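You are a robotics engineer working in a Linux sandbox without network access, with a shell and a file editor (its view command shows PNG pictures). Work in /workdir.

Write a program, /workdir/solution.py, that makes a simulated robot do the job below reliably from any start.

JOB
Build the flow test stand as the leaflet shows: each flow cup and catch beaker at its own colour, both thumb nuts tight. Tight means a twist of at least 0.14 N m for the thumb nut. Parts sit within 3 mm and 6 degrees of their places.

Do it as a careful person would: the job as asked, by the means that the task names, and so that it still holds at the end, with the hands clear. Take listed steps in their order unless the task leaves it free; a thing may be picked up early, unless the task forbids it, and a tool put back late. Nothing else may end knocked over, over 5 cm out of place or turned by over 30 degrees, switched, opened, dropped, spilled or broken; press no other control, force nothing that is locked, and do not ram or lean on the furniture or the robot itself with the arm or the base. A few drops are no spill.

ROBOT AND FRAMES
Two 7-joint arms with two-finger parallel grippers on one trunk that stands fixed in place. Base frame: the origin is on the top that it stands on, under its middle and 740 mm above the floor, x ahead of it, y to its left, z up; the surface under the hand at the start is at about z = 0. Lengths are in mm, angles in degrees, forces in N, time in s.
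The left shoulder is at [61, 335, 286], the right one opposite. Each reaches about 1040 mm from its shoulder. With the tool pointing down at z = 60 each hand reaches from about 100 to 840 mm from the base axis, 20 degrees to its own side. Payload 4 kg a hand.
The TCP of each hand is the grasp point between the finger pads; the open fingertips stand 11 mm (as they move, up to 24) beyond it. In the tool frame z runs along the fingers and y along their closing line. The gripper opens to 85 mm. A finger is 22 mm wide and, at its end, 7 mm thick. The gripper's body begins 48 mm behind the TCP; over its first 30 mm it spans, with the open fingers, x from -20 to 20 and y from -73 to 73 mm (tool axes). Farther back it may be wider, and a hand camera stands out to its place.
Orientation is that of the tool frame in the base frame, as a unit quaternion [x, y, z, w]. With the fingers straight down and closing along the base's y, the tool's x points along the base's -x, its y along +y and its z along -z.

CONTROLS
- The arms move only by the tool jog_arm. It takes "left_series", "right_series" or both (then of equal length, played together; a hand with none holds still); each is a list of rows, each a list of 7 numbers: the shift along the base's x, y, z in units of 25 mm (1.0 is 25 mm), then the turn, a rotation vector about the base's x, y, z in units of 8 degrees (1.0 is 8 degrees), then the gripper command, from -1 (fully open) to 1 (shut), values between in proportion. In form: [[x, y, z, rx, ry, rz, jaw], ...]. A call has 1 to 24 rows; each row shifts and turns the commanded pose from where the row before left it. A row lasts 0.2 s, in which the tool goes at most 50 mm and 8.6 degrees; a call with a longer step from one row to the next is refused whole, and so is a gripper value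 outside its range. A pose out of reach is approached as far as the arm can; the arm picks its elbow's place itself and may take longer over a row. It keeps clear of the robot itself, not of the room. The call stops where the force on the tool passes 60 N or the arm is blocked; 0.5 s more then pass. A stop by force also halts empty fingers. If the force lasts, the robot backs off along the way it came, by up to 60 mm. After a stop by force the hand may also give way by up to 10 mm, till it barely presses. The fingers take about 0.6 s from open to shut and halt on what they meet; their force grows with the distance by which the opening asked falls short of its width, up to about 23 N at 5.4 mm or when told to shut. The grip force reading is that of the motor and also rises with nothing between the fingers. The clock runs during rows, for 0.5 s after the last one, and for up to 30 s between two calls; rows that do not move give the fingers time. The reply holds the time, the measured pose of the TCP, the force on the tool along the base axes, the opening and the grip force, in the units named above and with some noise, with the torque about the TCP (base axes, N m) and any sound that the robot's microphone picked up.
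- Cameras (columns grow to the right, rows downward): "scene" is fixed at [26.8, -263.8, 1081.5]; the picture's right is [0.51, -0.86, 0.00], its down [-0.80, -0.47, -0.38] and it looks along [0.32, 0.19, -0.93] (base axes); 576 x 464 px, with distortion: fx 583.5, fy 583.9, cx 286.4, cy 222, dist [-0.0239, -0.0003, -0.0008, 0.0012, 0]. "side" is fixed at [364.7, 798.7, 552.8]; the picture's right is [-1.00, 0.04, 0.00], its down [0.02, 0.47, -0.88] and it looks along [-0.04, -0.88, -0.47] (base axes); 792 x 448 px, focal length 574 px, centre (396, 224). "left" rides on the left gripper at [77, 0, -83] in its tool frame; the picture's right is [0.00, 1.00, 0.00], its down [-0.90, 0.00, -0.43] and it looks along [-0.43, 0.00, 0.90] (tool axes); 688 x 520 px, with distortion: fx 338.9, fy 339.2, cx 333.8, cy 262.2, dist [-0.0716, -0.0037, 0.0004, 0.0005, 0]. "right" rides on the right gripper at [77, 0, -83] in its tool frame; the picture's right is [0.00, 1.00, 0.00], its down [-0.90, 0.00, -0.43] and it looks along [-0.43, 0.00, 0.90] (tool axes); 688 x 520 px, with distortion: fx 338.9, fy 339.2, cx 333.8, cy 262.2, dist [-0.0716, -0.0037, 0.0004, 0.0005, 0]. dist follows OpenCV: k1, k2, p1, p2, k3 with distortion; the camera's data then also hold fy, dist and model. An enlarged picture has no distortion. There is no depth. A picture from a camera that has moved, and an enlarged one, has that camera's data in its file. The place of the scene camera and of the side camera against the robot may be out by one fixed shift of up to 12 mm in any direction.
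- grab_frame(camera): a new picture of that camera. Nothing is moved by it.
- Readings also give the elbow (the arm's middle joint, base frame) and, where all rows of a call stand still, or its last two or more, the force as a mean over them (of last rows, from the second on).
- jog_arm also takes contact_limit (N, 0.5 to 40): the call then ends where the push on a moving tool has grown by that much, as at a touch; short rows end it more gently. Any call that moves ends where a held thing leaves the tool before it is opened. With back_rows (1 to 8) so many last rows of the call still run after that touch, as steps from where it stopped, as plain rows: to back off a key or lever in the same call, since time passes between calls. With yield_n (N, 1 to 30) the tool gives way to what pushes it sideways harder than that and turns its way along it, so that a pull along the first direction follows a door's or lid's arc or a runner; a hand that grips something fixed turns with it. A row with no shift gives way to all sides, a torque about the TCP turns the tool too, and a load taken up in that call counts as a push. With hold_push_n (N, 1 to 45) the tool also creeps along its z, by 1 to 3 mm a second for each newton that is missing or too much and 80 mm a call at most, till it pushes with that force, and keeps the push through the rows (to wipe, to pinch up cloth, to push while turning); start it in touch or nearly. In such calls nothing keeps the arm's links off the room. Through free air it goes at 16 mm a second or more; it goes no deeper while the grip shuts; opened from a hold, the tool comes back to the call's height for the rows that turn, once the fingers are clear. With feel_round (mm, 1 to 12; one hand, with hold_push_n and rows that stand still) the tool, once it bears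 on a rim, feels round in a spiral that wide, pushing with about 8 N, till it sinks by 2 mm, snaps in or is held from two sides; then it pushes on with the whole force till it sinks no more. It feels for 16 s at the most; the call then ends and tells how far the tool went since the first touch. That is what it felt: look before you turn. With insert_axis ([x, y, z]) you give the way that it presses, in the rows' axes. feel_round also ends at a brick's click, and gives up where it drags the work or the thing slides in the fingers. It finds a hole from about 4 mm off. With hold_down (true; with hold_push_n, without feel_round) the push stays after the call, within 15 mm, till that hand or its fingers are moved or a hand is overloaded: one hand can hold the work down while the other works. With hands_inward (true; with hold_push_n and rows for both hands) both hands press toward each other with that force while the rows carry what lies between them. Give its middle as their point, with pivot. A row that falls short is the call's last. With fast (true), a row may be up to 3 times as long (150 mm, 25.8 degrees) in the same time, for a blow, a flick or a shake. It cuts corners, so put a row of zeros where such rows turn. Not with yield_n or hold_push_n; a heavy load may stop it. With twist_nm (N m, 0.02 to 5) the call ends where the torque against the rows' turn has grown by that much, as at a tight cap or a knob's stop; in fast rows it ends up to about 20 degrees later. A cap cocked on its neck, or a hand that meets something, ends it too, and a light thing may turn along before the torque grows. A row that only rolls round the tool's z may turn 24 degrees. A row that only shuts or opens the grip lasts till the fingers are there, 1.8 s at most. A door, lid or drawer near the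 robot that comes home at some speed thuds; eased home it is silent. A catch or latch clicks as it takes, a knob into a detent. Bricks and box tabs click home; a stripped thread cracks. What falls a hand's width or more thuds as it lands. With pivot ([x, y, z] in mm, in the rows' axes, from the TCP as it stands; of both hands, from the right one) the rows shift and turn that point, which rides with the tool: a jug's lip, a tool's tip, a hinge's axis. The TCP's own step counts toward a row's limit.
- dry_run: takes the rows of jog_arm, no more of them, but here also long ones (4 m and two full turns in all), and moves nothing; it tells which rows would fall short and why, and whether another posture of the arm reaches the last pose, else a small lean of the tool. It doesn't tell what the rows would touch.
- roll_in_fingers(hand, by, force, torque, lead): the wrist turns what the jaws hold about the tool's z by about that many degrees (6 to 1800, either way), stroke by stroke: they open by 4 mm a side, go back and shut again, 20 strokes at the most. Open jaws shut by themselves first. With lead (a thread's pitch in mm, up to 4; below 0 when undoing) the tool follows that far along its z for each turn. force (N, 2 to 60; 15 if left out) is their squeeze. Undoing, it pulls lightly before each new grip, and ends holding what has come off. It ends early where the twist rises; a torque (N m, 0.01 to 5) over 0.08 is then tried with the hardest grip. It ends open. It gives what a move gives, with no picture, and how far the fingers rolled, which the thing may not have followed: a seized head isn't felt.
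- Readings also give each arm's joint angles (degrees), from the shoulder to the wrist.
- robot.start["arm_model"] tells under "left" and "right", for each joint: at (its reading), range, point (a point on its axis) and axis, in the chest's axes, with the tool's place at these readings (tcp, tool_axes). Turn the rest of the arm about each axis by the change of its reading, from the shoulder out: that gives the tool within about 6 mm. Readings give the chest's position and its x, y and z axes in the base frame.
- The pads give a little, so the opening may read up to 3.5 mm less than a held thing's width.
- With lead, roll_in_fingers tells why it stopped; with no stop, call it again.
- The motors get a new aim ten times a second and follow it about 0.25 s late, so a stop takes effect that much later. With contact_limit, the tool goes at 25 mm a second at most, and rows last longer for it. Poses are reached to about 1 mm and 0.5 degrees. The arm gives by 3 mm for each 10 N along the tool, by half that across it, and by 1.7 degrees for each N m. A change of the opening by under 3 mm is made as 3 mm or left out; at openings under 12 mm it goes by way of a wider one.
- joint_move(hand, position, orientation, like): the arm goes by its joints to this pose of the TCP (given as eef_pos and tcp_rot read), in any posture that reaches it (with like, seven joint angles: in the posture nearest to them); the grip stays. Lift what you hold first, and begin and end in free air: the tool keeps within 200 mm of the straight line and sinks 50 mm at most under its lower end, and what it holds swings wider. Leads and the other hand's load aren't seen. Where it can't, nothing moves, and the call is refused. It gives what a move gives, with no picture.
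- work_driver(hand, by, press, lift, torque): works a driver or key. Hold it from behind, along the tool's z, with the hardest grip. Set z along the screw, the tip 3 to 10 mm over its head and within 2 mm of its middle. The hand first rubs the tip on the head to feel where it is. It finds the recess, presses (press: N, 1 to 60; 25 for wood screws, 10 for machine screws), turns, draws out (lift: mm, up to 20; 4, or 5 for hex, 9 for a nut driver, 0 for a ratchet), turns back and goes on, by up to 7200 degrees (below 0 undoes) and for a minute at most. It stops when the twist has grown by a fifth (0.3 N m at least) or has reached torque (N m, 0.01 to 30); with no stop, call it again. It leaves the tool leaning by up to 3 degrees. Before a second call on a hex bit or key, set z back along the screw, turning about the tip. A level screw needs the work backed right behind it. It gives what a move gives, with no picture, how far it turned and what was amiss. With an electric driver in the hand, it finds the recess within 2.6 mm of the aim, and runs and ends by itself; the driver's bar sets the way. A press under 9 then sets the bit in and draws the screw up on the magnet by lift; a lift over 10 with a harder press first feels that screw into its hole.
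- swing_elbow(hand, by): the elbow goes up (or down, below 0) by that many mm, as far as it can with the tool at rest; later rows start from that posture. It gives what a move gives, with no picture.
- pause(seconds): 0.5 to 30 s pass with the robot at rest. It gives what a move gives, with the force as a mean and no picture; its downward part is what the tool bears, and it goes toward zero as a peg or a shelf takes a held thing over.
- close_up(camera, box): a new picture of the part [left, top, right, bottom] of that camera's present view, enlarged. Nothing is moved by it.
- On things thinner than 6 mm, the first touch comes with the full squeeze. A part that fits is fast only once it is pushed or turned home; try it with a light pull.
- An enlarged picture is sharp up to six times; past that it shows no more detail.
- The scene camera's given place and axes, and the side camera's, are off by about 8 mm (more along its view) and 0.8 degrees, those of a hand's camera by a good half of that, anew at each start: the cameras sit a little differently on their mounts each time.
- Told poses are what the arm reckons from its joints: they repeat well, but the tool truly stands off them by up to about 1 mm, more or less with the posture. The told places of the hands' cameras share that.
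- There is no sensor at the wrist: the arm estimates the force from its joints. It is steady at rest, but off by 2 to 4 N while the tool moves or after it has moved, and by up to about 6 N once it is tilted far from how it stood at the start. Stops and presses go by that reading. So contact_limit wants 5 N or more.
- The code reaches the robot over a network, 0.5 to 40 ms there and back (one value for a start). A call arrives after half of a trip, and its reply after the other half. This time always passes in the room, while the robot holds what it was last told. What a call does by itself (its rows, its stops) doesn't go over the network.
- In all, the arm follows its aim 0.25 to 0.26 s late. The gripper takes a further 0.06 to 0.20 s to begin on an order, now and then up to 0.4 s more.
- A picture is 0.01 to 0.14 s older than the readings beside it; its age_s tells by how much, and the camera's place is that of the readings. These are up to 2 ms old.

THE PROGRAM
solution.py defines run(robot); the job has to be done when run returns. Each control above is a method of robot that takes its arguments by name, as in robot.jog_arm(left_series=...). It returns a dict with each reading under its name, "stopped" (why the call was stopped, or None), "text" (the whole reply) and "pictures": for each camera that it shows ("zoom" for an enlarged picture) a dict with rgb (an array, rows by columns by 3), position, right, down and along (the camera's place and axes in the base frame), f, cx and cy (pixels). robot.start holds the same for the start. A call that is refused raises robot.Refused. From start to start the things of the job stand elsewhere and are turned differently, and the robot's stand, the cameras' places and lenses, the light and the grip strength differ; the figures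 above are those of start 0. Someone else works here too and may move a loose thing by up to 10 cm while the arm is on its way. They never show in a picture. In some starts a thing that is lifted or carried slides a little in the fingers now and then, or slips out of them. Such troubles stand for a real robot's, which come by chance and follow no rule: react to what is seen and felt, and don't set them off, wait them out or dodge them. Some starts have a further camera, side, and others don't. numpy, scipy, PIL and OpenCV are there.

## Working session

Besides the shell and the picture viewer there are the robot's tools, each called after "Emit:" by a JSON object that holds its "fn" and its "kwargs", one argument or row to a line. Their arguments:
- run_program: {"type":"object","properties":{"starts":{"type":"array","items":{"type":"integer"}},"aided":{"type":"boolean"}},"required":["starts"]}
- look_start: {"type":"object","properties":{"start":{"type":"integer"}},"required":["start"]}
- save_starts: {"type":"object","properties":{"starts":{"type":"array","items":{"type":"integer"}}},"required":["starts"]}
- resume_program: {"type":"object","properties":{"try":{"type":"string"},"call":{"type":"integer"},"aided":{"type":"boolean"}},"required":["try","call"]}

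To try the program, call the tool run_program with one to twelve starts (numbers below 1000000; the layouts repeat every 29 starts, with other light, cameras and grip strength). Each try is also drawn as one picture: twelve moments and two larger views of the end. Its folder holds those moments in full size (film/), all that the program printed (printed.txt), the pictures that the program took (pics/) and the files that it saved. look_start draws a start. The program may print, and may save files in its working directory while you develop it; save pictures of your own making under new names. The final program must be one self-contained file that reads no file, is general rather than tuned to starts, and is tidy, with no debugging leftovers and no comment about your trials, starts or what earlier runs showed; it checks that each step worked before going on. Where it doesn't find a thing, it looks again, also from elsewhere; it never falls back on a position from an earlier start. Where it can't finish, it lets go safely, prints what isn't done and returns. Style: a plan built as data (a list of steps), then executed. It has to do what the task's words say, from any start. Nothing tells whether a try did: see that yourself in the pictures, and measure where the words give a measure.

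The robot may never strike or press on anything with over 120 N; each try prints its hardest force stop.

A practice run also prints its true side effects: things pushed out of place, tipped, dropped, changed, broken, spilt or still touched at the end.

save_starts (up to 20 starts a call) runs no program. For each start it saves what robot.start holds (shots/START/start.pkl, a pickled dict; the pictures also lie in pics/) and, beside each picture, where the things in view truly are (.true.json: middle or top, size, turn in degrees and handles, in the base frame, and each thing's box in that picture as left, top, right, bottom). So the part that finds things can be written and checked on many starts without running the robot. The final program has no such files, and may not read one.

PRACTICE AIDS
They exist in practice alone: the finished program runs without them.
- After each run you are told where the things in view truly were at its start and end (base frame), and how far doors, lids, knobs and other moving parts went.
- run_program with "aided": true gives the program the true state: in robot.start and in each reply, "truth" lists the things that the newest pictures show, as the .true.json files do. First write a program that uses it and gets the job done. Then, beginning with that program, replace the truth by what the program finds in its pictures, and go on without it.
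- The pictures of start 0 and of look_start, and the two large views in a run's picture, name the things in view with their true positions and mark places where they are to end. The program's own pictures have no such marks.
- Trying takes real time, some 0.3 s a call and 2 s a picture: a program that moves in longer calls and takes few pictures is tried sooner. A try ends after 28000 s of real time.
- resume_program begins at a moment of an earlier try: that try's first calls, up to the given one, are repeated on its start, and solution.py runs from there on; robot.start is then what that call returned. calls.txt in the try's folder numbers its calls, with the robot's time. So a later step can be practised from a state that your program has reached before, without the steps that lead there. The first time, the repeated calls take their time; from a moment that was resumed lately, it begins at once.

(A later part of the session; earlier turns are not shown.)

```bash
cd /workdir && sed -n 1,300p src/i_*.py
```

```text
# ---------------------------------------------------------------------------------------------
# Finding out where things are
# ---------------------------------------------------------------------------------------------

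FIRM, SLID = (0.15, 0.6, 0.1, 0.2, 0.1, 0.2), (4, 0.6, 4, 0.3, 6, 0.3)


class Surveyor(Planner):
    """Keeps track of the stand and the parts by looking at them."""

    def survey(self):
        """Finds the stand, how the hands' cameras sit, and the parts."""
        pictures = self.robot.start["pictures"]
        for _ in range(3):
            matches = [match_stand(View(pictures[camera])) for camera in ("left", "right", "scene")]
            score, stand = max(matches, key=lambda match: match[0] + 0.25 * (match is not matches[2] and match[0] > 0.55))
            if score > 0.35:
                break
            pictures = {camera: self.robot.grab_frame(camera=camera)["pictures"][camera] for camera in ("left", "right", "scene")}
        else:
            raise Setback("the base of the stand is not to be seen")
        self.fixed = furniture(stand)
        self.haze = Thing(Shape(Box((-400, 400), (-600, 600), (0, 130))), stand)
        turned = {hand: self.calibration_views(hand) for hand in self.hands}
        views = self.look_over(self.table_spots(), 270, 100, 12)
        stands = [calibrate(hand, self.stand, turned[hand], [view for view in views if view.hand is hand])[0]
                  for hand in self.hands]
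        self.fixed = furniture(displaced(stands[0], motion_between(*stands) / 2))
        self.find_on_table(views + sum(turned.values(), []))
        self.haze = None

    def calibration_views(self, hand):
        """Calibrates a hand's camera on the base, and returns the views that it took for that."""
        for place in ((-15, 0, 175), (-15, 40, 190), (-15, -40, 190), (-50, 0, 210)):
            tool = self.stand @ shift(place) @ turn(Z, [180]) @ DOWN
            (posture,), (discomfort,) = self.postures(hand, tool, self.obstacles(hand))
            if np.isfinite(discomfort):
                views = [self.look_from(hand, np.append(posture[:6], roll)) for roll in (-120, 0, 120)]
                stand, support = calibrate(hand, self.stand, views)
                if support > 0.45:
                    self.fixed = furniture(stand)
                    return views
        raise Setback(f"the {hand.side} camera does not show the base clearly")

    def table_spots(self, middle=(0, 0), reach=1000):
        spots = grid(spread(-320, 320, 40), spread(-560, 560, 40), [20.0])
        spots = apply(self.stand, spots[(abs(spots[:, :2] - middle[:2]) < reach).all(1)])
        return spots[clearance([POLE, *(hand.arm.column for hand in self.hands)], spots) > 5]

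    def look_over(self, spots, height, pitch, count, earlier=()):
        return [self.look_from(*vantage) for vantage in self.vantage_points(spots, height, pitch, count, earlier)]

    def missing(self):
        return [part for part in self.parts if part.pose is None]

    def find_in(self, views, middle=(0, 0), reach=1000):
        """Looks for the missing parts in a square of the table. The big ones go first, as they hide others."""
        area = np.clip([np.subtract(middle[:2], reach), np.add(middle[:2], reach)], (-380, -596), (380, 596))
        for kinds in ([BRIDGE], [PLATE], None):
            missing = [part for part in self.missing() if (part.kind in kinds if kinds else part.kind not in (BRIDGE, PLATE))]
            known = [thing for thing in self.scenery([self.haze]) if thing not in self.fixed.values()]
            if missing:
                find_parts(missing, views, self.stand, self.fixed, known, area)

    def find_on_table(self, views):
        self.find_in(views)
        for height in (230, 190):
            if self.missing():
                views += self.look_over(self.table_spots(), height, 80, 5, views)
                self.find_in(views)

    def search(self, part):
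        """Looks for a part around where it was last seen, then all over the table."""
        if part.last_seen is not None:
            middle, views = apply(inverse(self.stand), part.last_seen[None])[0], []
            for reach, height in ((130, 200), (220, 240)):
                if part.pose is None:
                    views += self.look_over(self.table_spots(middle, reach), height, 70, 4, views)
                    self.find_in(views, middle, reach + 40)
        if part.pose is None:
            self.find_on_table(self.look_over(self.table_spots(), 270, 100, 12))
        part.last_seen = None

    def confirm(self, part, view):
        """Corrects the pose of a part that lies loose from a close view, and from earlier ones unless it has moved."""
        kind, things = part.kind, self.scenery([part])

        def fitted(views):
            pose = best_look_alike(kind, sight(kind, part.pose, views, things), views, things).pose
            return fit(Thing(kind.shape, settled(kind, pose, things)), [view], things, (3, 3, 0.1, 0.2, 0.2, 0.5), (2, 1.3, 0.8))

        part.views = [view, *part.views[:4]]
        result = fitted(part.views)
        if result.support < 0.7 and len(part.views) > 1:
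            alone = fitted([view])
            if alone.support > result.support + 0.1:
                result, part.views = alone, [view]
        if result.support < 0.45:
            part.forget()
            raise Setback(f"the {kind.name} is not where it was")
        part.pose = twin(kind, settled(kind, result.pose, things), part.pose)

    def is_gone(self, part, view):
        """Whether the view shows the place of a part well, and the part is not there."""
        result = fit(part, [view], self.scenery(), (2, 2, 0.3, 3, 3, 3), (3, 2, 1.3))
        return result.edges > 60 and result.support < 0.3

    def measure_hold(self, hand, views):
        """Finds how the load sits in the fingers. It counts as having slid only if that explains the views better."""
        part, tool = hand.load, views[0].told @ inverse(hand.told_camera)

        def fitted(hold, doubt):
            return fit(Thing(part.shape, tool @ hold), views, [hand.fingers(), *self.scenery()], doubt,
                       (3, 2, 1.3, 0.8, 0.6, 0.5), tool[:3, :3])

        firm, slid = fitted(hand.hold, FIRM), fitted(hand.hold, SLID)
        if firm.edges < 20:
            return
        if max(firm.support, slid.support) < 0.65:
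            slides = [shift((x, 0, z)) @ turn(Y, angle) for x, z, angle in product((-7, 0, 7), (-4, 4, 12), (-15, -5, 5, 15))]
            slid = max([slid, *(fitted(slide @ hand.hold, SLID) for slide in slides)], key=lambda result: result.support)
        result = slid if slid.support > firm.support + (0.05 if len(views) == 1 else -0.02) else firm
        if result.support < 0.3:
            raise Setback(f"the {part.kind.name} cannot be made out in the fingers")
        hand.hold = inverse(tool) @ result.pose
        part.pose = hand.pose @ hand.hold

    def find_base(self, view):
        """Fits the base to a view. How that has it off its place is the error of the arm that took the view."""
        others = [thing for hand in self.hands for thing in (hand.load, hand.fingers()) if thing]
        doubt = np.array([0.3, 0.3, 0.2, 0.005, 0.005, 0.05])
        result = fit(self.fixed["base"], [view], self.scenery() + others, doubt, (3, 2, 1.3, 0.8, 0.6))
        return result if result.support > 0.45 and result.edges > 60 else Fit(self.stand, 0, 0, np.diag(doubt ** -2))

    def look_together(self, hands):
        """A view from each hand, all moved so that they agree with the first on the base.

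        Also returns how far the base is off its place there, and for each view how well it tells that.
        """
        views = [self.look(hand) for hand in hands]
        bases = [self.find_base(view) for view in views]
        for view, base in zip(views, bases):
            view.move(bases[0].pose @ inverse(base.pose))
        return views, bases[0].pose @ inverse(self.stand), [base.information for base in bases]

    def against_base(self, part, views, certainties):
        """Where a held part is against the base. Each view has its say as far as it shows both."""
        things = [*self.scenery(), *(hand.fingers() for hand in self.hands)]
        fits = [fit(part, [view], things, (0.5, 0.5, 0.2, 0.3, 0.3, 0.3), (2, 1.3, 0.8, 0.6, 0.5)) for view in views]
        weights = [np.linalg.inv(np.linalg.inv(result.information) + np.linalg.inv(certainty))
                   for result, certainty in zip(fits, certainties)]
        pulls = [weight @ motion_between(part.pose, result.pose) for weight, result in zip(weights, fits)]
        return displaced(part.pose, np.linalg.solve(sum(weights), sum(pulls)))

    def refit(self, part, views, drift):
        """Finds where a built-in part stands within the play of its seat."""
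        others = [Thing(thing.shape, drift @ thing.pose) for thing in self.scenery([part])]
        others += [hand.load for hand in self.hands if hand.load]
        doubt = (1, 1, 0.05, 0.005, 0.005, 0.3 if part.kind.is_long else 0.005)
        result = fit(Thing(part.shape, drift @ part.pose), views, others, doubt, (2, 1.3, 0.8, 0.6))
        if result.support > 0.5 and result.edges > 15:
            part.pose = inverse(drift) @ result.pose
        elif result.support < 0.3 and result.edges > 60:
            raise Mishap(f"the {part.kind.name} is not to be seen in its place")


# ---------------------------------------------------------------------------------------------
# The work
# ---------------------------------------------------------------------------------------------

ATTEMPTS = 12
AIMS = [(0, 0), (0, 0), (0, 1), (0, -1), (1, 0), (-1, 0)]
TOUCH = 9.0
TWIST, PITCH = 0.3, 1.0
MOST_LEAN = 2.5


class Builder(Surveyor):
    """Carries out the steps of a plan."""

    def __init__(self, robot, plan):
        super().__init__(robot)
        self.plan, self.done = plan, set()
        self.parts = [Part(step.kind, step.colour) for step in plan if step.action is Builder.put]
        self.built = {}

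    def left_to_do(self):
        return [step for step in self.plan if step not in self.done]

    def loose(self):
        return [part for part in self.parts if part not in self.built.values()]

    def undo(self, place):
        """Counts the part at a place as loose again."""
        self.done -= {step for step in self.plan if step.place == place}
        del self.built[place]

    def work(self):
        """Does the first step that is left, again and again, until none is left or one keeps failing."""
        setbacks = Counter()
        while self.left_to_do() and max(setbacks.values(), default=0) < ATTEMPTS:
            step = self.left_to_do()[0]
            setbacks[step] += not self.perform(step)

    def host(self, step):
        """The built-in part that carries the step's part, if it is not the base."""
        hosts = [place for place, part in self.built.items() if part.kind is step.host]
        return min(hosts, key=lambda place: norm(np.subtract(place, step.place)), default=None)

    def home(self, step):
        """Where the step's part belongs, given how the part that carries it stands."""
        host = self.host(step)
        if host is None:
            return self.stand @ shift(step.place)
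        return twin(step.host, self.built[host].pose, self.stand) @ shift(np.subtract(step.place, host))

    def seat(self, step):
        """Where the step's part is let go."""
        return shift(step.kind.short * Z) @ self.home(step)

    def perform(self, step):
        """Tries a step. Tells whether it worked."""
        try:
            step.action(self, step)
        except Setback as setback:
            print(f"{step.text}: {setback}")
            self.make_safe()
            if isinstance(setback, Mishap):
                with suppress(Setback):
                    self.inspect(step)
            return False
        self.done.add(step)
        return True

    def put(self, step):
        """Fetches a part, by way of a free spot if it lies awkwardly, and lowers it into its seat."""
        for _ in range(5):
            part, carry, direct = self.choose(step)
            try:
                if self.reach_for(part, carry):
                    if direct:
                        return self.insert(carry.hand, step, carry.place)
                    self.lay_down(carry.hand, carry.place)
            except Setback:
                self.shunned += [(carry.hand, carry.pick.tool), (carry.hand, carry.place.tool)]
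                raise
        raise Setback("the part could not be brought within reach")

    def choose(self, step):
        """The loose part to use, the way to carry it, and whether that leads straight to the seat."""
        suitable = [part for part in self.loose() if (part.kind, part.colour) == (step.kind, step.colour)]
        for part in self.loose():
            if part.pose is None and (part.last_seen is not None or all(other.pose is None for other in suitable)):
                self.search(part)
        suitable = [part for part in suitable if part.pose is not None]
        if not suitable:
            raise Setback("the part is not to be found")
        for self.least_gap in (LEAST_GAP, 0.5):
            carries = [(self.plan_carry(part, self.seat(step)[None]), part) for part in suitable]
            if any(carry for carry, _ in carries):
                carry, part = min((pair for pair in carries if pair[0]), key=lambda pair: pair[0].cost)
                return part, carry, True
            for part in suitable:
                carry = self.plan_relay(part, self.seat(step))
                if carry:
                    return part, carry, False
            neighbours = self.neighbours(suitable[0], 90)
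            for count in range(1, len(neighbours) + 1) if neighbours and self.hinders(neighbours, suitable[0]) else ():
                carry = self.hinders(neighbours[:count], suitable[0]) and self.plan_removal(neighbours[count - 1])
                if carry:
                    return neighbours[count - 1], carry, False
        for part in suitable:
            part.forget()
        raise Setback("no grip on the part has room")

    def neighbours(self, part, reach):
        """The other loose parts that are known to be within reach of a part, the nearest first."""
        skin = apply(part.pose, part.shape.skin(12))
        gaps = {other: clearance([other], skin, 0, reach).min() for other in self.loose() if other.pose is not None}
        return sorted((other for other, gap in gaps.items() if gap < reach and other is not part), key=gaps.get)

    def reach_for(self, part, carry):
        """Picks the part up. Tells False if a close look calls for a new plan first."""
        hand, grip, pick, planned = carry.hand, carry.grip, carry.pick, part.pose
        view = self.look_from(hand, pick.posture, pick.opening)
        self.confirm(part, view)
        for other in self.neighbours(part, 110):
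            if self.is_gone(other, view):
                other.forget()
                return False
        tool = part.pose @ inverse(planned) @ pick.tool
        change, entry = motion_between(pick.tool, tool), -grip.standoff * tool[:3, 2]
        cramped = np.isinf(self.tightness(tool[None], pick.opening, along([entry]), self.scenery([part]), 1.0)[0])
        if cramped or norm(change[:3]) > 10 or norm(change[3:]) > 12:
            return False
        self.home_in(hand, shift(entry * (1 - 20 / grip.standoff)) @ tool)
        if not self.jog(hand, tool, step=5, contact_limit=7) and norm((tool - hand.pose)[:3, 3]) > 2.5:
            part.forget()
```

```bash
cd /workdir && sed -n 301,600p src/i_*.py
```

```text
            raise Mishap("the fingers met something on their way in")
        reached = hand.pose
        self.grip(hand, 0)
        if not grip.width - min(5, grip.width / 2) < hand.width < grip.width + 2.5:
            self.grip(hand, pick.opening)
            part.forget()
            raise Setback(f"the fingers did not close on the {part.kind.name}")
        hand.load, part.views = part, ()
        hand.hold = shift(apply(inverse(reached), tool[None, :3, 3])[0] * [1, 0, 1]) @ inverse(tool) @ part.pose
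        start, hand.origin = hand.pose, pick._replace(tool=hand.pose, posture=hand.arm.follow(hand.posture, shift(pick.way[-1]) @ tool, 8))
        for offset in pick.way:
            if not self.jog(hand, shift(offset) @ start, step=5, contact_limit=20):
                raise Mishap(f"the {part.kind.name} is caught on something")
        return True

    def tool_for(self, hand, seat):
        """The tool's pose that has the load in a seat."""
        return twin(hand.load.kind, seat, hand.load.pose) @ inverse(hand.hold)

    def lower(self, hand, seat):
        """Lowers the load until it bears. Returns how far above the seat that is."""
        self.jog(hand, shift((seat[2, 3] - hand.load.position[2] - 2) * Z) @ hand.pose, step=2, contact_limit=TOUCH)
        return hand.load.position[2] - seat[2, 3]

    def let_go(self, hand, rise):
        """Opens the fingers a little, takes them straight up and opens them wide."""
        hand.load = None
        self.grip(hand, hand.width + 2 + SLACK)
        self.jog(hand, shift(rise * Z) @ hand.pose, step=10)
        hand.opening = min(hand.opening + 30, FULL_OPENING)
        self.rows(hand, [np.zeros(6)] * 3)

    def lay_down(self, hand, place):
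        """Sets the load down on a free spot."""
        part, seat = hand.load, place.tool @ hand.hold
        self.measure_hold(hand, [self.look_from(hand, place.posture, 0)])
        self.jog(hand, shift(10 * Z) @ self.tool_for(hand, seat))
        self.lower(hand, seat)
        self.let_go(hand, HEADROOM + 20)
        self.confirm(part, self.look(hand))

    def gauge(self, hands, step):
        """Looks at the first hand's load and at its seat. Returns the seat's pose in the reckoning of that arm."""
        part, (views, drift, certainties) = hands[0].load, self.look_together(hands)
        self.measure_hold(hands[0], views)
        if step.host:
            self.refit(self.built[self.host(step)], views, drift)
        if len(views) > 1:
            drift = part.pose @ inverse(self.against_base(part, views, certainties)) @ drift
        return drift @ self.seat(step)

    def line_up(self, hands, step, seat, aside):
        """Takes the load to just above its seat, looking again until it needs next to no correction."""
        hand, lift = hands[0], shift((*aside, step.kind.entry + HOVER))
        self.home_in(hand, lift @ self.tool_for(hand, seat))
        for _ in range(3):
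            seat = self.gauge(hands, step)
            off = misfit(hand.load, lift @ seat)
            self.home_in(hand, lift @ self.tool_for(hand, seat))
            if off < 3:
                break
        return seat

    def insert(self, hand, step, place):
        """Lowers the load into its seat and checks it there.

        The other hand watches from the side where the part is long or has not gone in at once.
        """
        part, hands = hand.load, [hand]
        self.travel(hand, place.posture)
        seat = self.gauge(hands, step)
        for attempt, aside in enumerate(AIMS):
            if len(hands) == 1 and (part.kind.is_long or attempt):
                self.jog(hand, shift((step.kind.entry + HOVER + 5) * Z) @ self.tool_for(hand, seat))
                spots = apply(seat, part.shape.bounds.corners)
                if self.side_view(self.other(hand), np.vstack([spots, spots + step.kind.entry * Z]), hand.pose[:3, 1]):
                    hands.append(self.other(hand))
                    seat = self.gauge(hands, step)
            seat = self.line_up(hands, step, seat, aside)
            hover = hand.pose
            if self.lower(hand, seat) > 2 and not part.kind.is_long:
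                self.rows(hand, [np.zeros(6)] * 2, hold_push_n=TOUCH, feel_round=min(2 + attempt, 4), insert_axis=[0, 0, -1])
            seat = self.gauge(hands, step)
            if misfit(part, seat) < 3.5:
                break
            self.jog(hand, shift((hover[2, 3] + 5 - hand.pose[2, 3]) * Z) @ hand.pose, step=5)
        else:
            raise Mishap("the part does not go in")
        self.let_go(hand, part.kind.entry + HEADROOM)
        self.check(step, part, hands)

    def locate(self, part, views, drift):
        """Fits a part that is taken to sit in its place. The pose found is in the reckoning of the views."""
        others = [Thing(thing.shape, drift @ thing.pose) for thing in self.scenery([part])]
        return fit(Thing(part.shape, drift @ part.pose), views, others, (2, 2, 2, 3, 3, 3), (3, 2, 1.3, 0.8, 0.6))

    def sits_at(self, part, views, drift):
        """Whether the views show the part at the pose that it is taken to have; None if they do not show that place."""
        result, pose = self.locate(part, views, drift), drift @ part.pose
        close = norm((result.pose - pose)[:3, 3]) < 3 and unlikeness(part.kind, result.pose, pose) < part.kind.play
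        return bool(result.support > 0.45 and close) if result.edges > 20 else None

    def check(self, step, part, hands):
        """Counts a part as built in if the cameras show it in its seat, if need be at a second look from the side."""
        part.pose = twin(part.kind, self.seat(step) if part.kind is NUT else self.home(step), part.pose)
        views, drift, _ = self.look_together(hands)
        if not self.sits_at(part, views, drift):
            self.travel(self.other(hands[0]), PARKED)
            self.side_view(hands[0], apply(part.pose, part.shape.bounds.corners), self.stand[:3, 0])
            part.views, (views, drift, _) = views, self.look_together(hands[:1])
            if not self.sits_at(part, views, drift):
                self.confirm(part, views[0])
                raise Mishap("the part does not sit in its place")
        self.built[step.place] = part

    def hover_over(self, part, depth, closing=None):
        """Takes a hand over a built-in part, to grip its top so deep; if a direction is given, to close along it."""
        band = part.kind.bands[0]
        grip = shift((band.high - depth + fingertip(band.width)) * Z) @ DOWN
        stations, entries = self.places(part.kind, part.pose[None], grip, band.width + 10, self.scenery([part]))
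        stations = [station for station in stations if closing is None or abs(station.tool[:3, 1] @ closing) > 0.95]
        options = [(hand, self.best_station(hand, stations, entries, self.obstacles(hand, [part]), hand.posture))
                   for hand in self.hands]
        if not any(station for _, station in options):
            raise Setback(f"there is no room over the {part.kind.name}")
        hand, station = min((pair for pair in options if pair[1]), key=lambda pair: pair[1].cost + 2 * pair[0].is_at(PARKED))
        self.travel(hand, station.posture)
        self.grip(hand, station.opening)
        return hand, station

    def straighten(self, step):
        """Looks at a plunger from two sides. Where it leans, a pinch on its knob stands it upright."""
        plunger, upright = self.built[step.place], 0
        for closing in [*self.stand[:3, :2].T] * 3:
            hand, station = self.hover_over(plunger, 15, closing)
            self.rows(hand, [np.zeros(6)] * 2)
            views, drift, _ = self.look_together([hand])
            if not self.sits_at(plunger, views, drift):
                raise Mishap("the plunger is not in its cup")
            lean = 90 - angle_between(self.locate(plunger, views, drift).pose[:3, 2], hand.pose[:3, 1] * [1, 1, 0])
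            upright += 1 if abs(lean) < MOST_LEAN else -upright
            if upright == 2:
                return
            if not upright:
                self.home_in(hand, shift(20 * Z) @ drift @ station.tool)
                self.jog(hand, drift @ station.tool, step=5, contact_limit=7)
                self.grip(hand, 0)
                self.let_go(hand, HEADROOM)
        if abs(lean) > 2 * MOST_LEAN:
            raise Setback("the plunger does not stay upright")

    def tighten(self, step):
        """Runs a nut down its stud until the twist is there, tries it once more, and looks whether it is down."""
        nut = self.built[step.place]
        hand, station = self.hover_over(nut, 6.5)
        self.rows(hand, [np.zeros(6)] * 2)
        tool = shift(self.find_nut(hand, step) - nut.position) @ station.tool
        self.home_in(hand, shift(15 * Z) @ tool)
        self.jog(hand, tool, step=5, contact_limit=7)
        tight = 0
        for _ in range(7):
            reply = self.call("roll_in_fingers", hand=hand.side, by=1800, force=15, torque=TWIST, lead=PITCH)
            tight = tight + 1 if "torque asked" in (reply["stopped"] or "") else 0
            if tight == 2 or hand.pose[2, 3] < tool[2, 3] - NUT.short - 6:
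                break
        self.jog(hand, shift(HEADROOM * Z) @ hand.pose, step=10, rest=2)
        nut.pose = self.home(step)
        high = self.find_nut(hand, step)[2] - nut.position[2]
        if tight < 2 or high > 4:
            nut.pose = shift(high * Z) @ nut.pose
            raise Setback("the nut does not come down tight")

    def find_nut(self, hand, step):
        """Where the nut sits on its stud, in the reckoning of the arm that looks."""
        nut, (views, drift, _) = self.built[step.place], self.look_together([hand])
        fits = [fit(Thing(nut.shape, drift @ shift(height * Z) @ self.home(step)), views, self.scenery([nut]),
                    (1, 1, 2, 0.02, 0.02, 0.02), (2, 1.3, 0.8, 0.6)) for height in (0, 4, 8)]
        result = max(fits, key=lambda result: result.support - 0.01 * abs(result.pose[2, 3] - nut.position[2]))
        if result.support < 0.5:
            self.undo(step.place)
            nut.forget()
            raise Setback("the nut is not on its stud")
        return result.pose[:3, 3]

    def inspect(self, step):
        """Looks at the built parts from several sides. One that is seen not to be in its place has to be put in again."""
        doubts = dict.fromkeys(self.built.values(), 0)
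        for hand, heading in zip(self.hands * 2, (-35, 35, 10, -10)):
            if doubts:
                spots = np.vstack([apply(part.pose, part.shape.bounds.corners) for part in doubts])
                self.travel(self.other(hand), PARKED)
                if self.side_view(hand, spots, (self.stand @ turn(Z, heading))[:3, 0]):
                    views, drift, _ = self.look_together([hand])
                    verdicts = {part: self.sits_at(part, views, drift) for part in doubts}
                    doubts = {part: doubts[part] + (sits is False) for part, sits in verdicts.items() if not sits}
        sound = [part for part in self.built.values() if doubts.get(part, 0) < 2]
        astray = {place: part for place, part in self.built.items()
                  if part not in sound and not any(rests_on(other, part) for other in sound)}
        for place in astray:
            self.undo(place)
        if astray:
            raise Setback("out of place: " + ", ".join(part.kind.name for part in astray.values()))

    def make_safe(self):
        """Takes the hands up into free air and sets down what they hold."""
        for hand in self.hands:
            with suppress(Setback):
                if hand.pose[2, 3] < 190:
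                    self.jog(hand, shift(40 * Z) @ hand.pose, step=5, contact_limit=15)
        for hand in self.hands:
            with suppress(Setback):
                if hand.load:
                    self.set_aside(hand)

    def set_aside(self, hand):
        """Sets the load down on a free spot or, failing that, where it came from or right below."""
        part = hand.load
        stations = (self.places(part.kind, stops, inverse(hand.hold), hand.width + 2, self.scenery())
                    for stops in self.stops(part, part.position))
        places = (self.best_station(hand, *options, self.obstacles(hand), hand.posture) for options in stations)
        for place in [*islice(filter(None, places), 2), hand.origin]:
            try:
                return self.lay_down(hand, place)
            except Setback:
                if not hand.load:
                    raise
        try:
            self.lower(hand, frame())
        finally:
            if hand.load:
                hand.lose()
                self.let_go(hand, HEADROOM)


Step = namedtuple("Step", "text action kind colour place host", defaults=[None] * 4)
SIDES = {"left": LEFT, "right": RIGHT}
PLAN = [
    Step("ruled plate into its slots", Builder.put, PLATE, "grey", (SLOT_X, 0, 58)),
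    *(Step(f"{colour} beaker into its ring", Builder.put, BEAKER, colour, (0, y, 44)) for colour, y in STATIONS.items()),
    *(Step(f"{side} leg into its socket", Builder.put, LEG, "grey", (0, y, 80)) for side, y in SIDES.items()),
    Step("bridge onto the studs", Builder.put, BRIDGE, "grey", (0, 0, 119)),
    *(Step(f"{side} thumb nut {text}", action, NUT, "brass", (0, y, 130.5), LEG)
      for side, y in SIDES.items() for text, action in (("onto its stud", Builder.put), ("tight", Builder.tighten))),
    *(Step(f"{colour} cup into the bridge", Builder.put, CUP, colour, (0, y, 121), BRIDGE) for colour, y in STATIONS.items()),
    *(Step(f"plunger {text} the {colour} cup", action, PLUNGER, "grey", (0, y, 146), CUP)
      for colour, y in STATIONS.items() for text, action in (("into", Builder.put), ("upright in", Builder.straighten))),
    Step("sand timer into the right front ring", Builder.put, TIMER, "red", (FRONT_RING_X, RIGHT, 60.5)),
    Step("level into the left front ring", Builder.put, LEVEL, "lime", (FRONT_RING_X, LEFT, 31)),
    Step("last look at the whole stand", Builder.inspect),
]


def run(robot):
    builder = Builder(robot, PLAN)
    try:
        builder.survey()
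        builder.work()
        for hand in builder.hands:
            builder.travel(hand, PARKED)
    except Setback as setback:
        print(setback)
    left = builder.left_to_do()
    print("Not done: " + "; ".join(step.text for step in left) if left else "The stand is built.")
```

```bash
cd /workdir && cat dev/hook.py && cat dev/t28.py && cat dev/t33.py && cat dev/t37.py && cat dev/e8.py && cat dev/sm.sh dev/lg.sh && ls runs
```

```text
# ---- development hooks
import pickle,builtins,time,sys,traceback,os
np.set_printoptions(precision=2,suppress=True,linewidth=200)
LOG=open('log.txt','w'); MOV=open('moves.txt','w'); DEV={'n':0,'t':0,'B':None,'k':0,'fits':[],'step':''}
def log(*a): builtins.print(f"[{DEV['n']} {DEV['t']:.0f}s]",*a,file=LOG,flush=True)
def print(*a): log('PRINT',*a); builtins.print(str(a[0])[:110])
def _rel(p): return apply(inverse(DEV['B'].stand),np.array([p]))[0].round(1)
class _Robot:
    def __init__(s,r): s.r=r; s.start=r.start; s.Refused=r.Refused
    def __getattr__(s,name):
        def f(**k):
            try: r=getattr(s.r,name)(**k)
            except s.Refused as e: log('REFUSED',name,e); raise
            DEV['n']+=1; DEV['t']=r.get('time_s',DEV['t'])
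            side=k.get('hand') or ('left' if 'left_series' in k else 'right')
            if name=='roll_in_fingers' or 'feel_round' in k: log(name,r['stopped'],r.get('fingers rolled'),r[side+'_eef_pos'],r[side+'_grip_width'],r[side+'_joint angles'][6],r[side+'_force'])
            elif r.get('stopped'): log(name,'STOP',r['stopped'][:110],r[side+'_force'],_rel(r[side+'_eef_pos']) if DEV['B'].fixed else '')
            if side+'_eef_pos' in r: builtins.print(DEV['n'],DEV['t'],name,side,r[side+'_eef_pos'],r[side+'_grip_width'],r[side+'_joint angles'],file=MOV,flush=True)
            if 'sound' in r.get('text','').lower() or 'heard' in r.get('text','').lower(): log('SOUND',[l for l in r['text'].split('\n') if 'sound' in l.lower() or 'heard' in l.lower()])
            return r
        return f
def _pack(v): return dict(told=v.told,focal=v.focal,centre=v.centre,distortion=v.distortion,size=v.size,side=v.hand.side,width=v.devwidth,tool=v.fingers.pose,n=v.devn)
_look=Arms.look
def _l(self,hand):
    v=_look(self,hand); v.devn=DEV['n']; v.devwidth=hand.width; v.devp=_pack(v); pickle.dump(v.devp,open('views.pkl','ab')); return v
Arms.look=_l
def _crop(v,t,half,label,blockers=()):
    size=300; c=t.pose[:3,3]; u=v.project(c[None])[0]; r=min(half*v.focal[0]/max((c-v.eye)@v.pose[:3,2],30),330); k=size/2/r
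    if r>=330: u=v.size/2
    M=np.array([[k,0,size/2-k*u[0]],[0,k,size/2-k*u[1]]]); im=cv2.warpAffine(v.rgb,M,(size,size),flags=cv2.INTER_LINEAR); im=(255*(im/255.)**.7).astype(np.uint8)
    p,_=visible_edges(t,v,blockers)
    for x,y in np.rint(v.project(apply(t.pose,p))*k+M[:,2]).astype(int):
        if 0<=x<size and 0<=y<size: im[y:y+1,x:x+2]=(255,0,0)
    cv2.putText(im,label,(2,12),0,.42,(255,255,0)); DEV['k']+=1; cv2.imwrite(f"c{DEV['n']:04d}_{DEV['k']:03d}.jpg",im[...,::-1],[1,85])
_fit=fit; NAMES={k.shape:k.name for k in(BEAKER,CUP,PLUNGER,LEG,BRIDGE,PLATE,NUT,LEVEL,TIMER)}; NAMES[BASE]='base'
def fit(thing,views,blockers=(),*a,**k):
    r=_fit(thing,views,blockers,*a,**k); f=sys._getframe(1); who=f.f_code.co_name
    who={'find_base':'drift','locate':'sits_at'}.get(who,who)
    if who=='fitted' and sys._getframe(2).f_code.co_name=='confirm': who='confirm'
    if who in('confirm','fitted','drift','sits_at','refit','is_gone','against_base') or(who in('<genexpr>','<listcomp>','find_nut') and thing.shape is NUT.shape and len(a)==2 and a[0][0]==1):
        if who=='fitted' and sys._getframe(2).f_code.co_name!='measure_hold': return r
        if who=='fitted': who='firm' if a[0] is FIRM else 'slid'
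        m=motion_between(thing.pose,r.pose); v=views[0]
        if who in('firm','slid'): R=v.fingers.pose[:3,:3]; m=np.r_[m[:3]@R,m[3:]@R]
        if who=='is_gone' and(r.support>.45 or r.edges<=60): return r
        log('   ',who,NAMES[thing.shape].split()[-1],f'{len(views)}v sup {r.support:.2f} n {r.edges}',m.round(1 if who!='drift' else 2))
        pickle.dump(dict(n=[v.devn for v in views],told=[v.told for v in views],who=who,name=NAMES[thing.shape],start=thing.pose,pose=r.pose,args=a,support=r.support,blockers=[(NAMES[b.shape],b.pose) for b in blockers if b.shape in NAMES and b is not thing],mount=[v.hand.mount for v in views]),open('fits.pkl','ab'))
        if who not in('firm','against_base') and(who!='drift' or r.support<.5):
            for v in views: _crop(v,Thing(thing.shape,r.pose),thing.shape.bounds.high.max()*1.5+8,f"{v.devn} {who} {r.support:.2f}",[b for b in blockers if b is not thing])
    return r
def _wrap(cls,name,after=None,before=None):
    g=getattr(cls,name)
    def f(self,*a,**k):
        DEV['B']=self; t0=time.process_time()
        if before: before(self,*a,**k)
        r=g(self,*a,**k)
        if after: after(self,r,time.process_time()-t0,*a,**k)
        return r
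    setattr(cls,name,f)
def _parts(B): return ' | '.join(f"{p.colour[:2]} {p.kind.name.split()[-1][:4]} "+('NONE' if p.pose is None else f"{_rel(p.position).round().astype(int).tolist()} t{angle_between(p.pose[:3,2],Z):.0f} s{getattr(p,'score',0):.2f}") for p in B.parts if p in DEV['miss'])
def _state(B,s): pickle.dump(dict(vs=[[v.devn for v in p.views] for p in B.parts],step=s.text,done=[x.text for x in B.done],last=[p.last_seen for p in B.parts],stand=B.stand,mounts=[h.mount for h in B.hands],poses=[p.pose for p in B.parts],built={k:B.parts.index(p) for k,p in B.built.items()},n=DEV['n']),open('states.pkl','ab'))
_wrap(Builder,'find_in',lambda B,r,t,views,*a:(log(f'found {len(views)}v {t:.0f}s',_parts(B)),pickle.dump(dict(views=[v.devn for v in views],args=a,before=DEV['before'],after=[p.pose for p in B.parts],stand=B.stand,mounts=[h.mount for h in B.hands]),open('finds.pkl','ab'))),lambda B,*a:DEV.update(miss=B.missing(),before=[p.pose for p in B.parts]))
_wrap(Builder,'perform',None,lambda B,s:(log('==== STEP',s.text,f'rss {__import__("resource").getrusage(0).ru_maxrss//1024} cpu {time.process_time():.0f}'),_state(B,s)))
_wrap(Builder,'choose',lambda B,r,t,s:log(f'plan {t:.1f}s',r[1].hand.side,'direct' if r[2] else 'RELAY',f'cost {r[1].cost:.1f} at',_rel(r[0].position),f'tilt {angle_between(r[0].pose[:3,2],Z):.0f} slant {angle_between(r[1].pick.tool[:3,2],-Z):.0f}/{angle_between(r[1].place.tool[:3,2],-Z):.0f} w {r[1].grip.width} open {r[1].pick.opening} way',len(r[1].pick.way),'to',_rel(r[1].place.tool[:3,3])))
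_wrap(Builder,'reach_for',lambda B,r,t,p,c:log('reached',r,c.hand.width))
_wrap(Builder,'lower',lambda B,r,t,h,s:log(f'lowered {r:.1f}','off',(h.load.position-s[:3,3])[:2]))
_wrap(Builder,'gauge',lambda B,r,t,hs,s:log(f'  gauge misfit {misfit(hs[0].load,r):.1f}',motion_between(twin(s.kind,r,hs[0].load.pose),hs[0].load.pose).round(1)))
_wrap(Builder,'side_view',lambda B,r,t,h,s,a:log(f'side view {r} {t:.1f}s',_rel((h.pose@h.told_camera)[:3,3]),h.posture))
_wrap(Builder,'survey')
_wrap(Builder,'set_aside',None,lambda B,h:log('set aside'))
_run=run
def _resume(robot):
    d,call=open('/workdir/dev/resume.txt').read().split(); d='/workdir/runs/'+d; call=int(call); f=open(d+'/states.pkl','rb')
    while True:
        st=pickle.load(f)
        if st['n']==call: break
    now=robot.start; robot.start=pickle.load(open(d+'/start.pkl','rb')); pickle.dump(robot.start,open('start.pkl','wb')); DEV['n']=call
    def survey(B):
        B.fixed=furniture(st['stand'])
        for h,m in zip(B.hands,st['mounts']): h.mount=m
        for p,T in zip(B.parts,st['poses']): p.pose=T
        B.built={k:B.parts[i] for k,i in st['built'].items()}; B.call('pause',seconds=.5)
        for h in B.hands: h.opening=h.width
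        B.done={s for s in PLAN if s.text in st['done']}
        for p,T in zip(B.parts,st['last']): p.last_seen=T
    Builder.survey=survey
def run(robot):
    robot=_Robot(robot)
    if 'arm_model' in robot.start and robot.start['time_s']<.1: pickle.dump(robot.start,open('start.pkl','wb'))
    else: _resume(robot)
    try: _run(robot)
    except Exception: log(traceback.format_exc()); raise
    log('CPU',time.process_time())
exec(open('dev/rv.py').read()); exec(open('dev/fake.py').read())
def builder(name,call=None):
    R=Run(name); st=[s for s in R.states if call in(None,s['n'])][0]; B=Builder(Fake(int(name.split('start')[1])%29),PLAN); B.fixed=furniture(st['stand'])
    if name.startswith('017'): B.parts.sort(key=lambda p:p.kind in(PLATE,BEAKER,NUT))
    for p,T in zip(B.parts,st['poses']): p.pose=T
    B.built={k:B.parts[i] for k,i in st['built'].items()}; B.done={s for s in PLAN if s.text in st['done']}
    for h in B.hands: B.robot.put(h.side,PARKED)
    for h in B.hands: h.read(B.robot.state)
    return B,[s for s in PLAN if s.text==st['step']][0],R
def rel(B,p): return apply(inverse(B.stand),np.array([p]))[0].round()
def tname(B,t): return ([k for k,v in B.fixed.items() if v is t] or [getattr(getattr(t,'kind',0),'name','pole' if t is POLE else 'arm/col')])[0]
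exec(open('dev/t28.py').read())
def why(B,part,top=12):
    things=B.scenery([part]); out=[]
    print('pose',rel(B,part.position),'axis',(inverse(B.stand)@part.pose)[:3,2],'ways',[w.round().tolist() for w in ways_out(part,things)])
    for g in grips(part.kind):
        for T in part.pose@spins(part.kind)@g.tool:
            if not np.isfinite(slant_cost(T)): continue
            s=gripper_spheres(round(g.width+7)); p=apply(T,s[:,:3])
            out.append((clearance(things,p,s[:,3],7).min(),g,T))
    out.sort(key=lambda o:-o[0])
    for gap,g,T in out[:top]:
        s=gripper_spheres(round(g.width+7)); p=apply(T,s[:,:3]); c=[(clearance([t],p,s[:,3],7),tname(B,t)) for t in things]; c.sort(key=lambda x:x[0].min())
        reach=[np.isfinite(B.postures(h,T[None],B.obstacles(h,[part]))[1][0]) for h in B.hands]
        tip=apply(g.tool,np.array([[0,0,fingertip(g.width)]]))[0]
        print(f'gap {gap:.1f} w{g.width} tip {tip.round()} slant {angle_between(T[:3,2],-Z):.0f}',[(n,round(x.min(),1),s[x.argmin()].round().tolist()) for x,n in c[:2]],reach)
if __name__=='__main__':
    B,step,R=builder(sys.argv[1],int(sys.argv[2]))
    for p in B.loose():
        if p.kind is step.kind and p.colour==step.colour and p.pose is not None: why(B,p)
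exec(open('dev/rv.py').read())
def case(name,n):
    R=Run(name); f=[f for f in R.fits if f['who']=='firm' and n in f['n']][0]; vs=[R.view(k) for k in f['n']]
    for v,t in zip(vs,f['told']): v.move(t@inverse(v.told))
    tool=vs[0].fingers.pose; hold=inverse(tool)@f['start']; bl=[vs[0].fingers]+list(furniture(R.stand).values())+[Thing(SH[a],T) for a,T in f['blockers']]
    out=[]
    for z,a in [(0,0),(0,-4),(0,4),(0,-8),(0,8),(-9,-4),(9,-4),(-9,4),(9,4),(-9,0),(9,0)]:
        h=shift((0,0,z+15))@turn(Y,a)@shift((0,0,-15))@hold
        r=fit(Thing(SH[f['name']],tool@h),vs,bl,SLID,(3,2,1.3,.8,.6,.5),tool[:3,:3]); m=motion_between(hold,inverse(tool)@r.pose)
        out.append(f"{r.support:.2f}/{r.edges}({m[0]:.0f},{m[2]:.0f},{m[4]:.1f})")
    print(name,n,' '.join(out))
for a in sys.argv[1:]: case(a.split(':')[0],int(a.split(':')[1]))
def _insert(self,hand,step,place):
    part,hands=hand.load,[hand]; self.travel(hand,place.posture); seat=self.gauge(hands,step)
    self.jog(hand, shift((step.kind.entry + HOVER + 5) * Z) @ self.tool_for(hand, seat))
    spots = apply(seat, part.shape.bounds.corners)
    if self.side_view(self.other(hand), np.vstack([spots, spots + step.kind.entry * Z]), hand.pose[:3, 1]): hands.append(self.other(hand))
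    seat=self.gauge(hands,step); push=dict(hold_push_n=TOUCH,insert_axis=[0,0,-1]); zero=np.zeros(6)
    for aside,how in [((0,1.5),'zig'),((0,-1.5),'zig'),((1.3,0),'zig'),((0,1.5),'feel'),((-1.3,-1),'zig'),((0,-1.5),'feel'),((1,2.5),'zig'),((-1.3,0),'feel'),((0,0),'zig'),((0,0),'zig')]:
        seat=self.line_up(hands,step,seat,aside); hover=hand.pose; h=self.lower(hand,seat); tr=[round(h,1)]
        if h>2 and how=='feel':
            r=self.rows(hand,[zero]*2,feel_round=3,**push); tr+=[round(part.position[2]-seat[2,3],1),(r['stopped'] or '')[:70]]
        if how=='zig':
            for dy in(-2,4.5,-6,7):
                if part.position[2]-seat[2,3]<2: break
                r=self.rows(hand,[np.array([0,dy/3,0,0,0,0])]*3+[zero]*3,**push); tr+=[(part.position-seat[:3,3]).round(1).tolist(),r[hand.side+'_force'],(r['stopped'] or '')[:50]]
        seat=self.gauge(hands,step); log('EXP',aside,how,tr,'misfit',round(misfit(part,seat),1),motion_between(twin(step.kind,seat,part.pose),part.pose).round(1))
        self.jog(hand, shift((hover[2, 3] + 5 - hand.pose[2, 3]) * Z) @ hand.pose, step=5)
    self.done=set(self.plan); seat=self.line_up(hands,step,seat,(0,0)); self.lower(hand,seat); self.let_go(hand,60)
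Builder.insert=_insert
#!/bin/bash
# sm.sh RUNPREFIX : setbacks and unusual events per start
for d in /workdir/runs/$1_start*; do echo "## $(basename $d) $(grep -c STEP $d/log.txt) steps; $(tail -1 $d/log.txt | cut -c1-60)"; grep -E 'PRINT|REFUSED|Error|RELAY|left the tool' $d/log.txt | sed -E 's/stopped in row [0-9]+ \((left|right) hand\): //; s/; the commanded pose is now the measured one//; s/ +/ /g; s/PRINT //; s/ (w|slant) [0-9].* to / to /' | cut -c1-${2:-120} | head -${3:-14}; done
#!/bin/bash
# lg.sh RUN FROMCALL TOCALL : compact log
awk -v a=$2 -v b=$3 '{n=substr($1,2)+0; if(n>=a&&n<=b)print}' /workdir/runs/$1/log.txt | grep -v ' drift .*sup 0.[6-9]' | sed -E 's/stopped in row [0-9]+ \((left|right) hand\): //; s/the force on the tool changed by as much as was asked.*\[/contact [/; s/; the commanded pose is now the measured one//; s/ +/ /g; s/\[ /[/g; s/ \]/]/g' | cut -c1-${4:-150}
003_start6
004_start6
005_start6
006_start4
007_start18
008_start18
009_start18
010_start18
011_start18
012_start0
012_start4
013_start0
013_start1
013_start11
013_start16
013_start18
013_start19
013_start2
013_start3
013_start4
013_start9
014_start1
014_start19
015_start1
016_start1
016_start19
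016_start2
017_start18
017_start19
017_start2
017_start6
018_start29
018_start30
018_start32
018_start33
018_start34
018_start35
018_start36
019_start19
019_start2
019_start36
```

```bash
cd /workdir && for d in runs/019_start19 runs/019_start2; do echo $d; grep -E 'EXP' $d/log.txt | sed -E 's/np.float64//g; s/ +/ /g' | cut -c1-330; done
```

```text
runs/019_start19
[94 210s] EXP (0, 1.5) zig [(0.4)] misfit 2.1 [0.4 1.2 1. 0.3 0. 0.1]
[108 227s] EXP (0, -1.5) zig [(7.9), [0.7, -1.2, 7.8], [-1.4, -0.3, 10.0], '', [0.9, 1.5, 7.7], [-0.4, -2.8, 7.5], '', [0.5, -1.0, 7.9], [0.8, 4.1, 8.7], '', [0.5, 2.2, 7.9], [-0.5, -2.7, 8.4], ''] misfit 10.8 [ 1. 0.1 -2.5 -4.5 -0. 0. ]
[118 239s] EXP (1.3, 0) zig [(3.5), [1.0, -0.8, -1.1], [0.4, 1.5, 4.7], ''] misfit 8.1 [ 0.6 -2.9 -1.2 -3. 0.3 0.1]
[127 248s] EXP (0, 1.5) feel [(-1.2)] misfit 2.3 [-0.1 1.6 -1.1 -0.2 -0.5 0.2]
[135 256s] EXP (-1.3, -1) zig [(1.8)] misfit 5.9 [-0.2 -0.8 1.9 -2.1 -0.3 -0.1]
[145 266s] EXP (0, -1.5) feel [(0.3)] misfit 7.1 [ 0.1 -2.8 0.6 -2.8 -0.1 -0.1]
[153 273s] EXP (1, 2.5) zig [(1.9)] misfit 8.0 [1.4 4.3 2.3 2. 0.6 0.1]
[165 286s] EXP (-1.3, 0) feel [(1.2)] misfit 6.0 [-0.5 -0.7 1.8 -2.2 -0.7 -0. ]
[175 296s] EXP (0, 0) zig [(2.0)] misfit 6.2 [ 0.5 -1. 2.1 -2.1 0.2 0.1]
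[185 307s] EXP (0, 0) zig [(1.6)] misfit 5.9 [ 0.3 0.6 1.9 -2.1 0.3 -0.2]
runs/019_start2
[110 260s] EXP (0, 1.5) zig [(8.1), [0.5, 1.4, 7.9], [-1.0, 3.1, 8.0], '', [0.5, 3.5, 8.2], [-1.1, -2.0, 9.0], '', [0.7, -0.1, 7.9], [0.0, 3.5, 9.3], '', [0.6, 3.5, 8.1], [0.0, -1.6, 9.6], ''] misfit 18.0 [ 0.7 5.4 9. 4.2 -0. 0.1]
[122 274s] EXP (0, -1.5) zig [(8.8), [0.2, -0.7, 8.1], [-0.5, 2.3, 8.6], '', [0.1, 0.9, 7.8], [0.6, -1.3, 8.6], '', [0.2, -1.6, 8.2], [2.5, 4.4, 9.8], '', [0.2, 2.0, 7.9], [1.6, 0.2, 8.3], ''] misfit 13.7 [ 0.4 0.2 9.1 -2.6 -0.1 0. ]
[137 288s] EXP (1.3, 0) zig [(0.6)] misfit 1.4 [ 0.8 0.2 0.9 0. 0.3 -0. ]
[148 314s] EXP (0, 1.5) feel [(14.6), (8.0), ''] misfit 19.4 [ 0.2 4.9 8.7 5.1 -0.6 -0.4]
[159 324s] EXP (-1.3, -1) zig [(16.2), [-0.2, -1.2, 0.4], [1.1, 4.0, 8.2], ''] misfit 1.4 [-0.3 -1.1 0.6 0.1 -0. -0. ]
[168 341s] EXP (0, -1.5) feel [(7.8), (-0.3), 'stopped in row 2 (right hand): it sank and bears again, or is held fro'] misfit 5.2 [-0.2 0.7 1.8 1.8 -1. 0.1]
[183 357s] EXP (1, 2.5) zig [(8.7), [1.1, 2.7, 8.2], [-1.4, 2.6, 9.0], '', [0.9, 5.6, 8.3], [0.3, -1.0, 7.4], '', [0.9, 0.8, 8.0], [-1.1, 3.6, 9.2], '', [1.0, 4.6, 8.0], [0.1, -2.3, 8.5], ''] misfit 18.5 [0.8 6.3 9. 4.2 0.1 0.1]
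[193 382s] EXP (-1.3, 0) feel [(12.3), (8.0), ''] misfit 18.8 [-0.3 3.9 8.5 5.1 -0.8 -0.2]
[203 392s] EXP (0, 0) zig [(0.6)] misfit 1.0 [-0.1 -0.2 0.6 -0.2 0.3 0.1]
[214 404s] EXP (0, 0) zig [(0.3)] misfit 0.6 [ 0. 0.3 0.5 -0. 0.3 -0. ]
```

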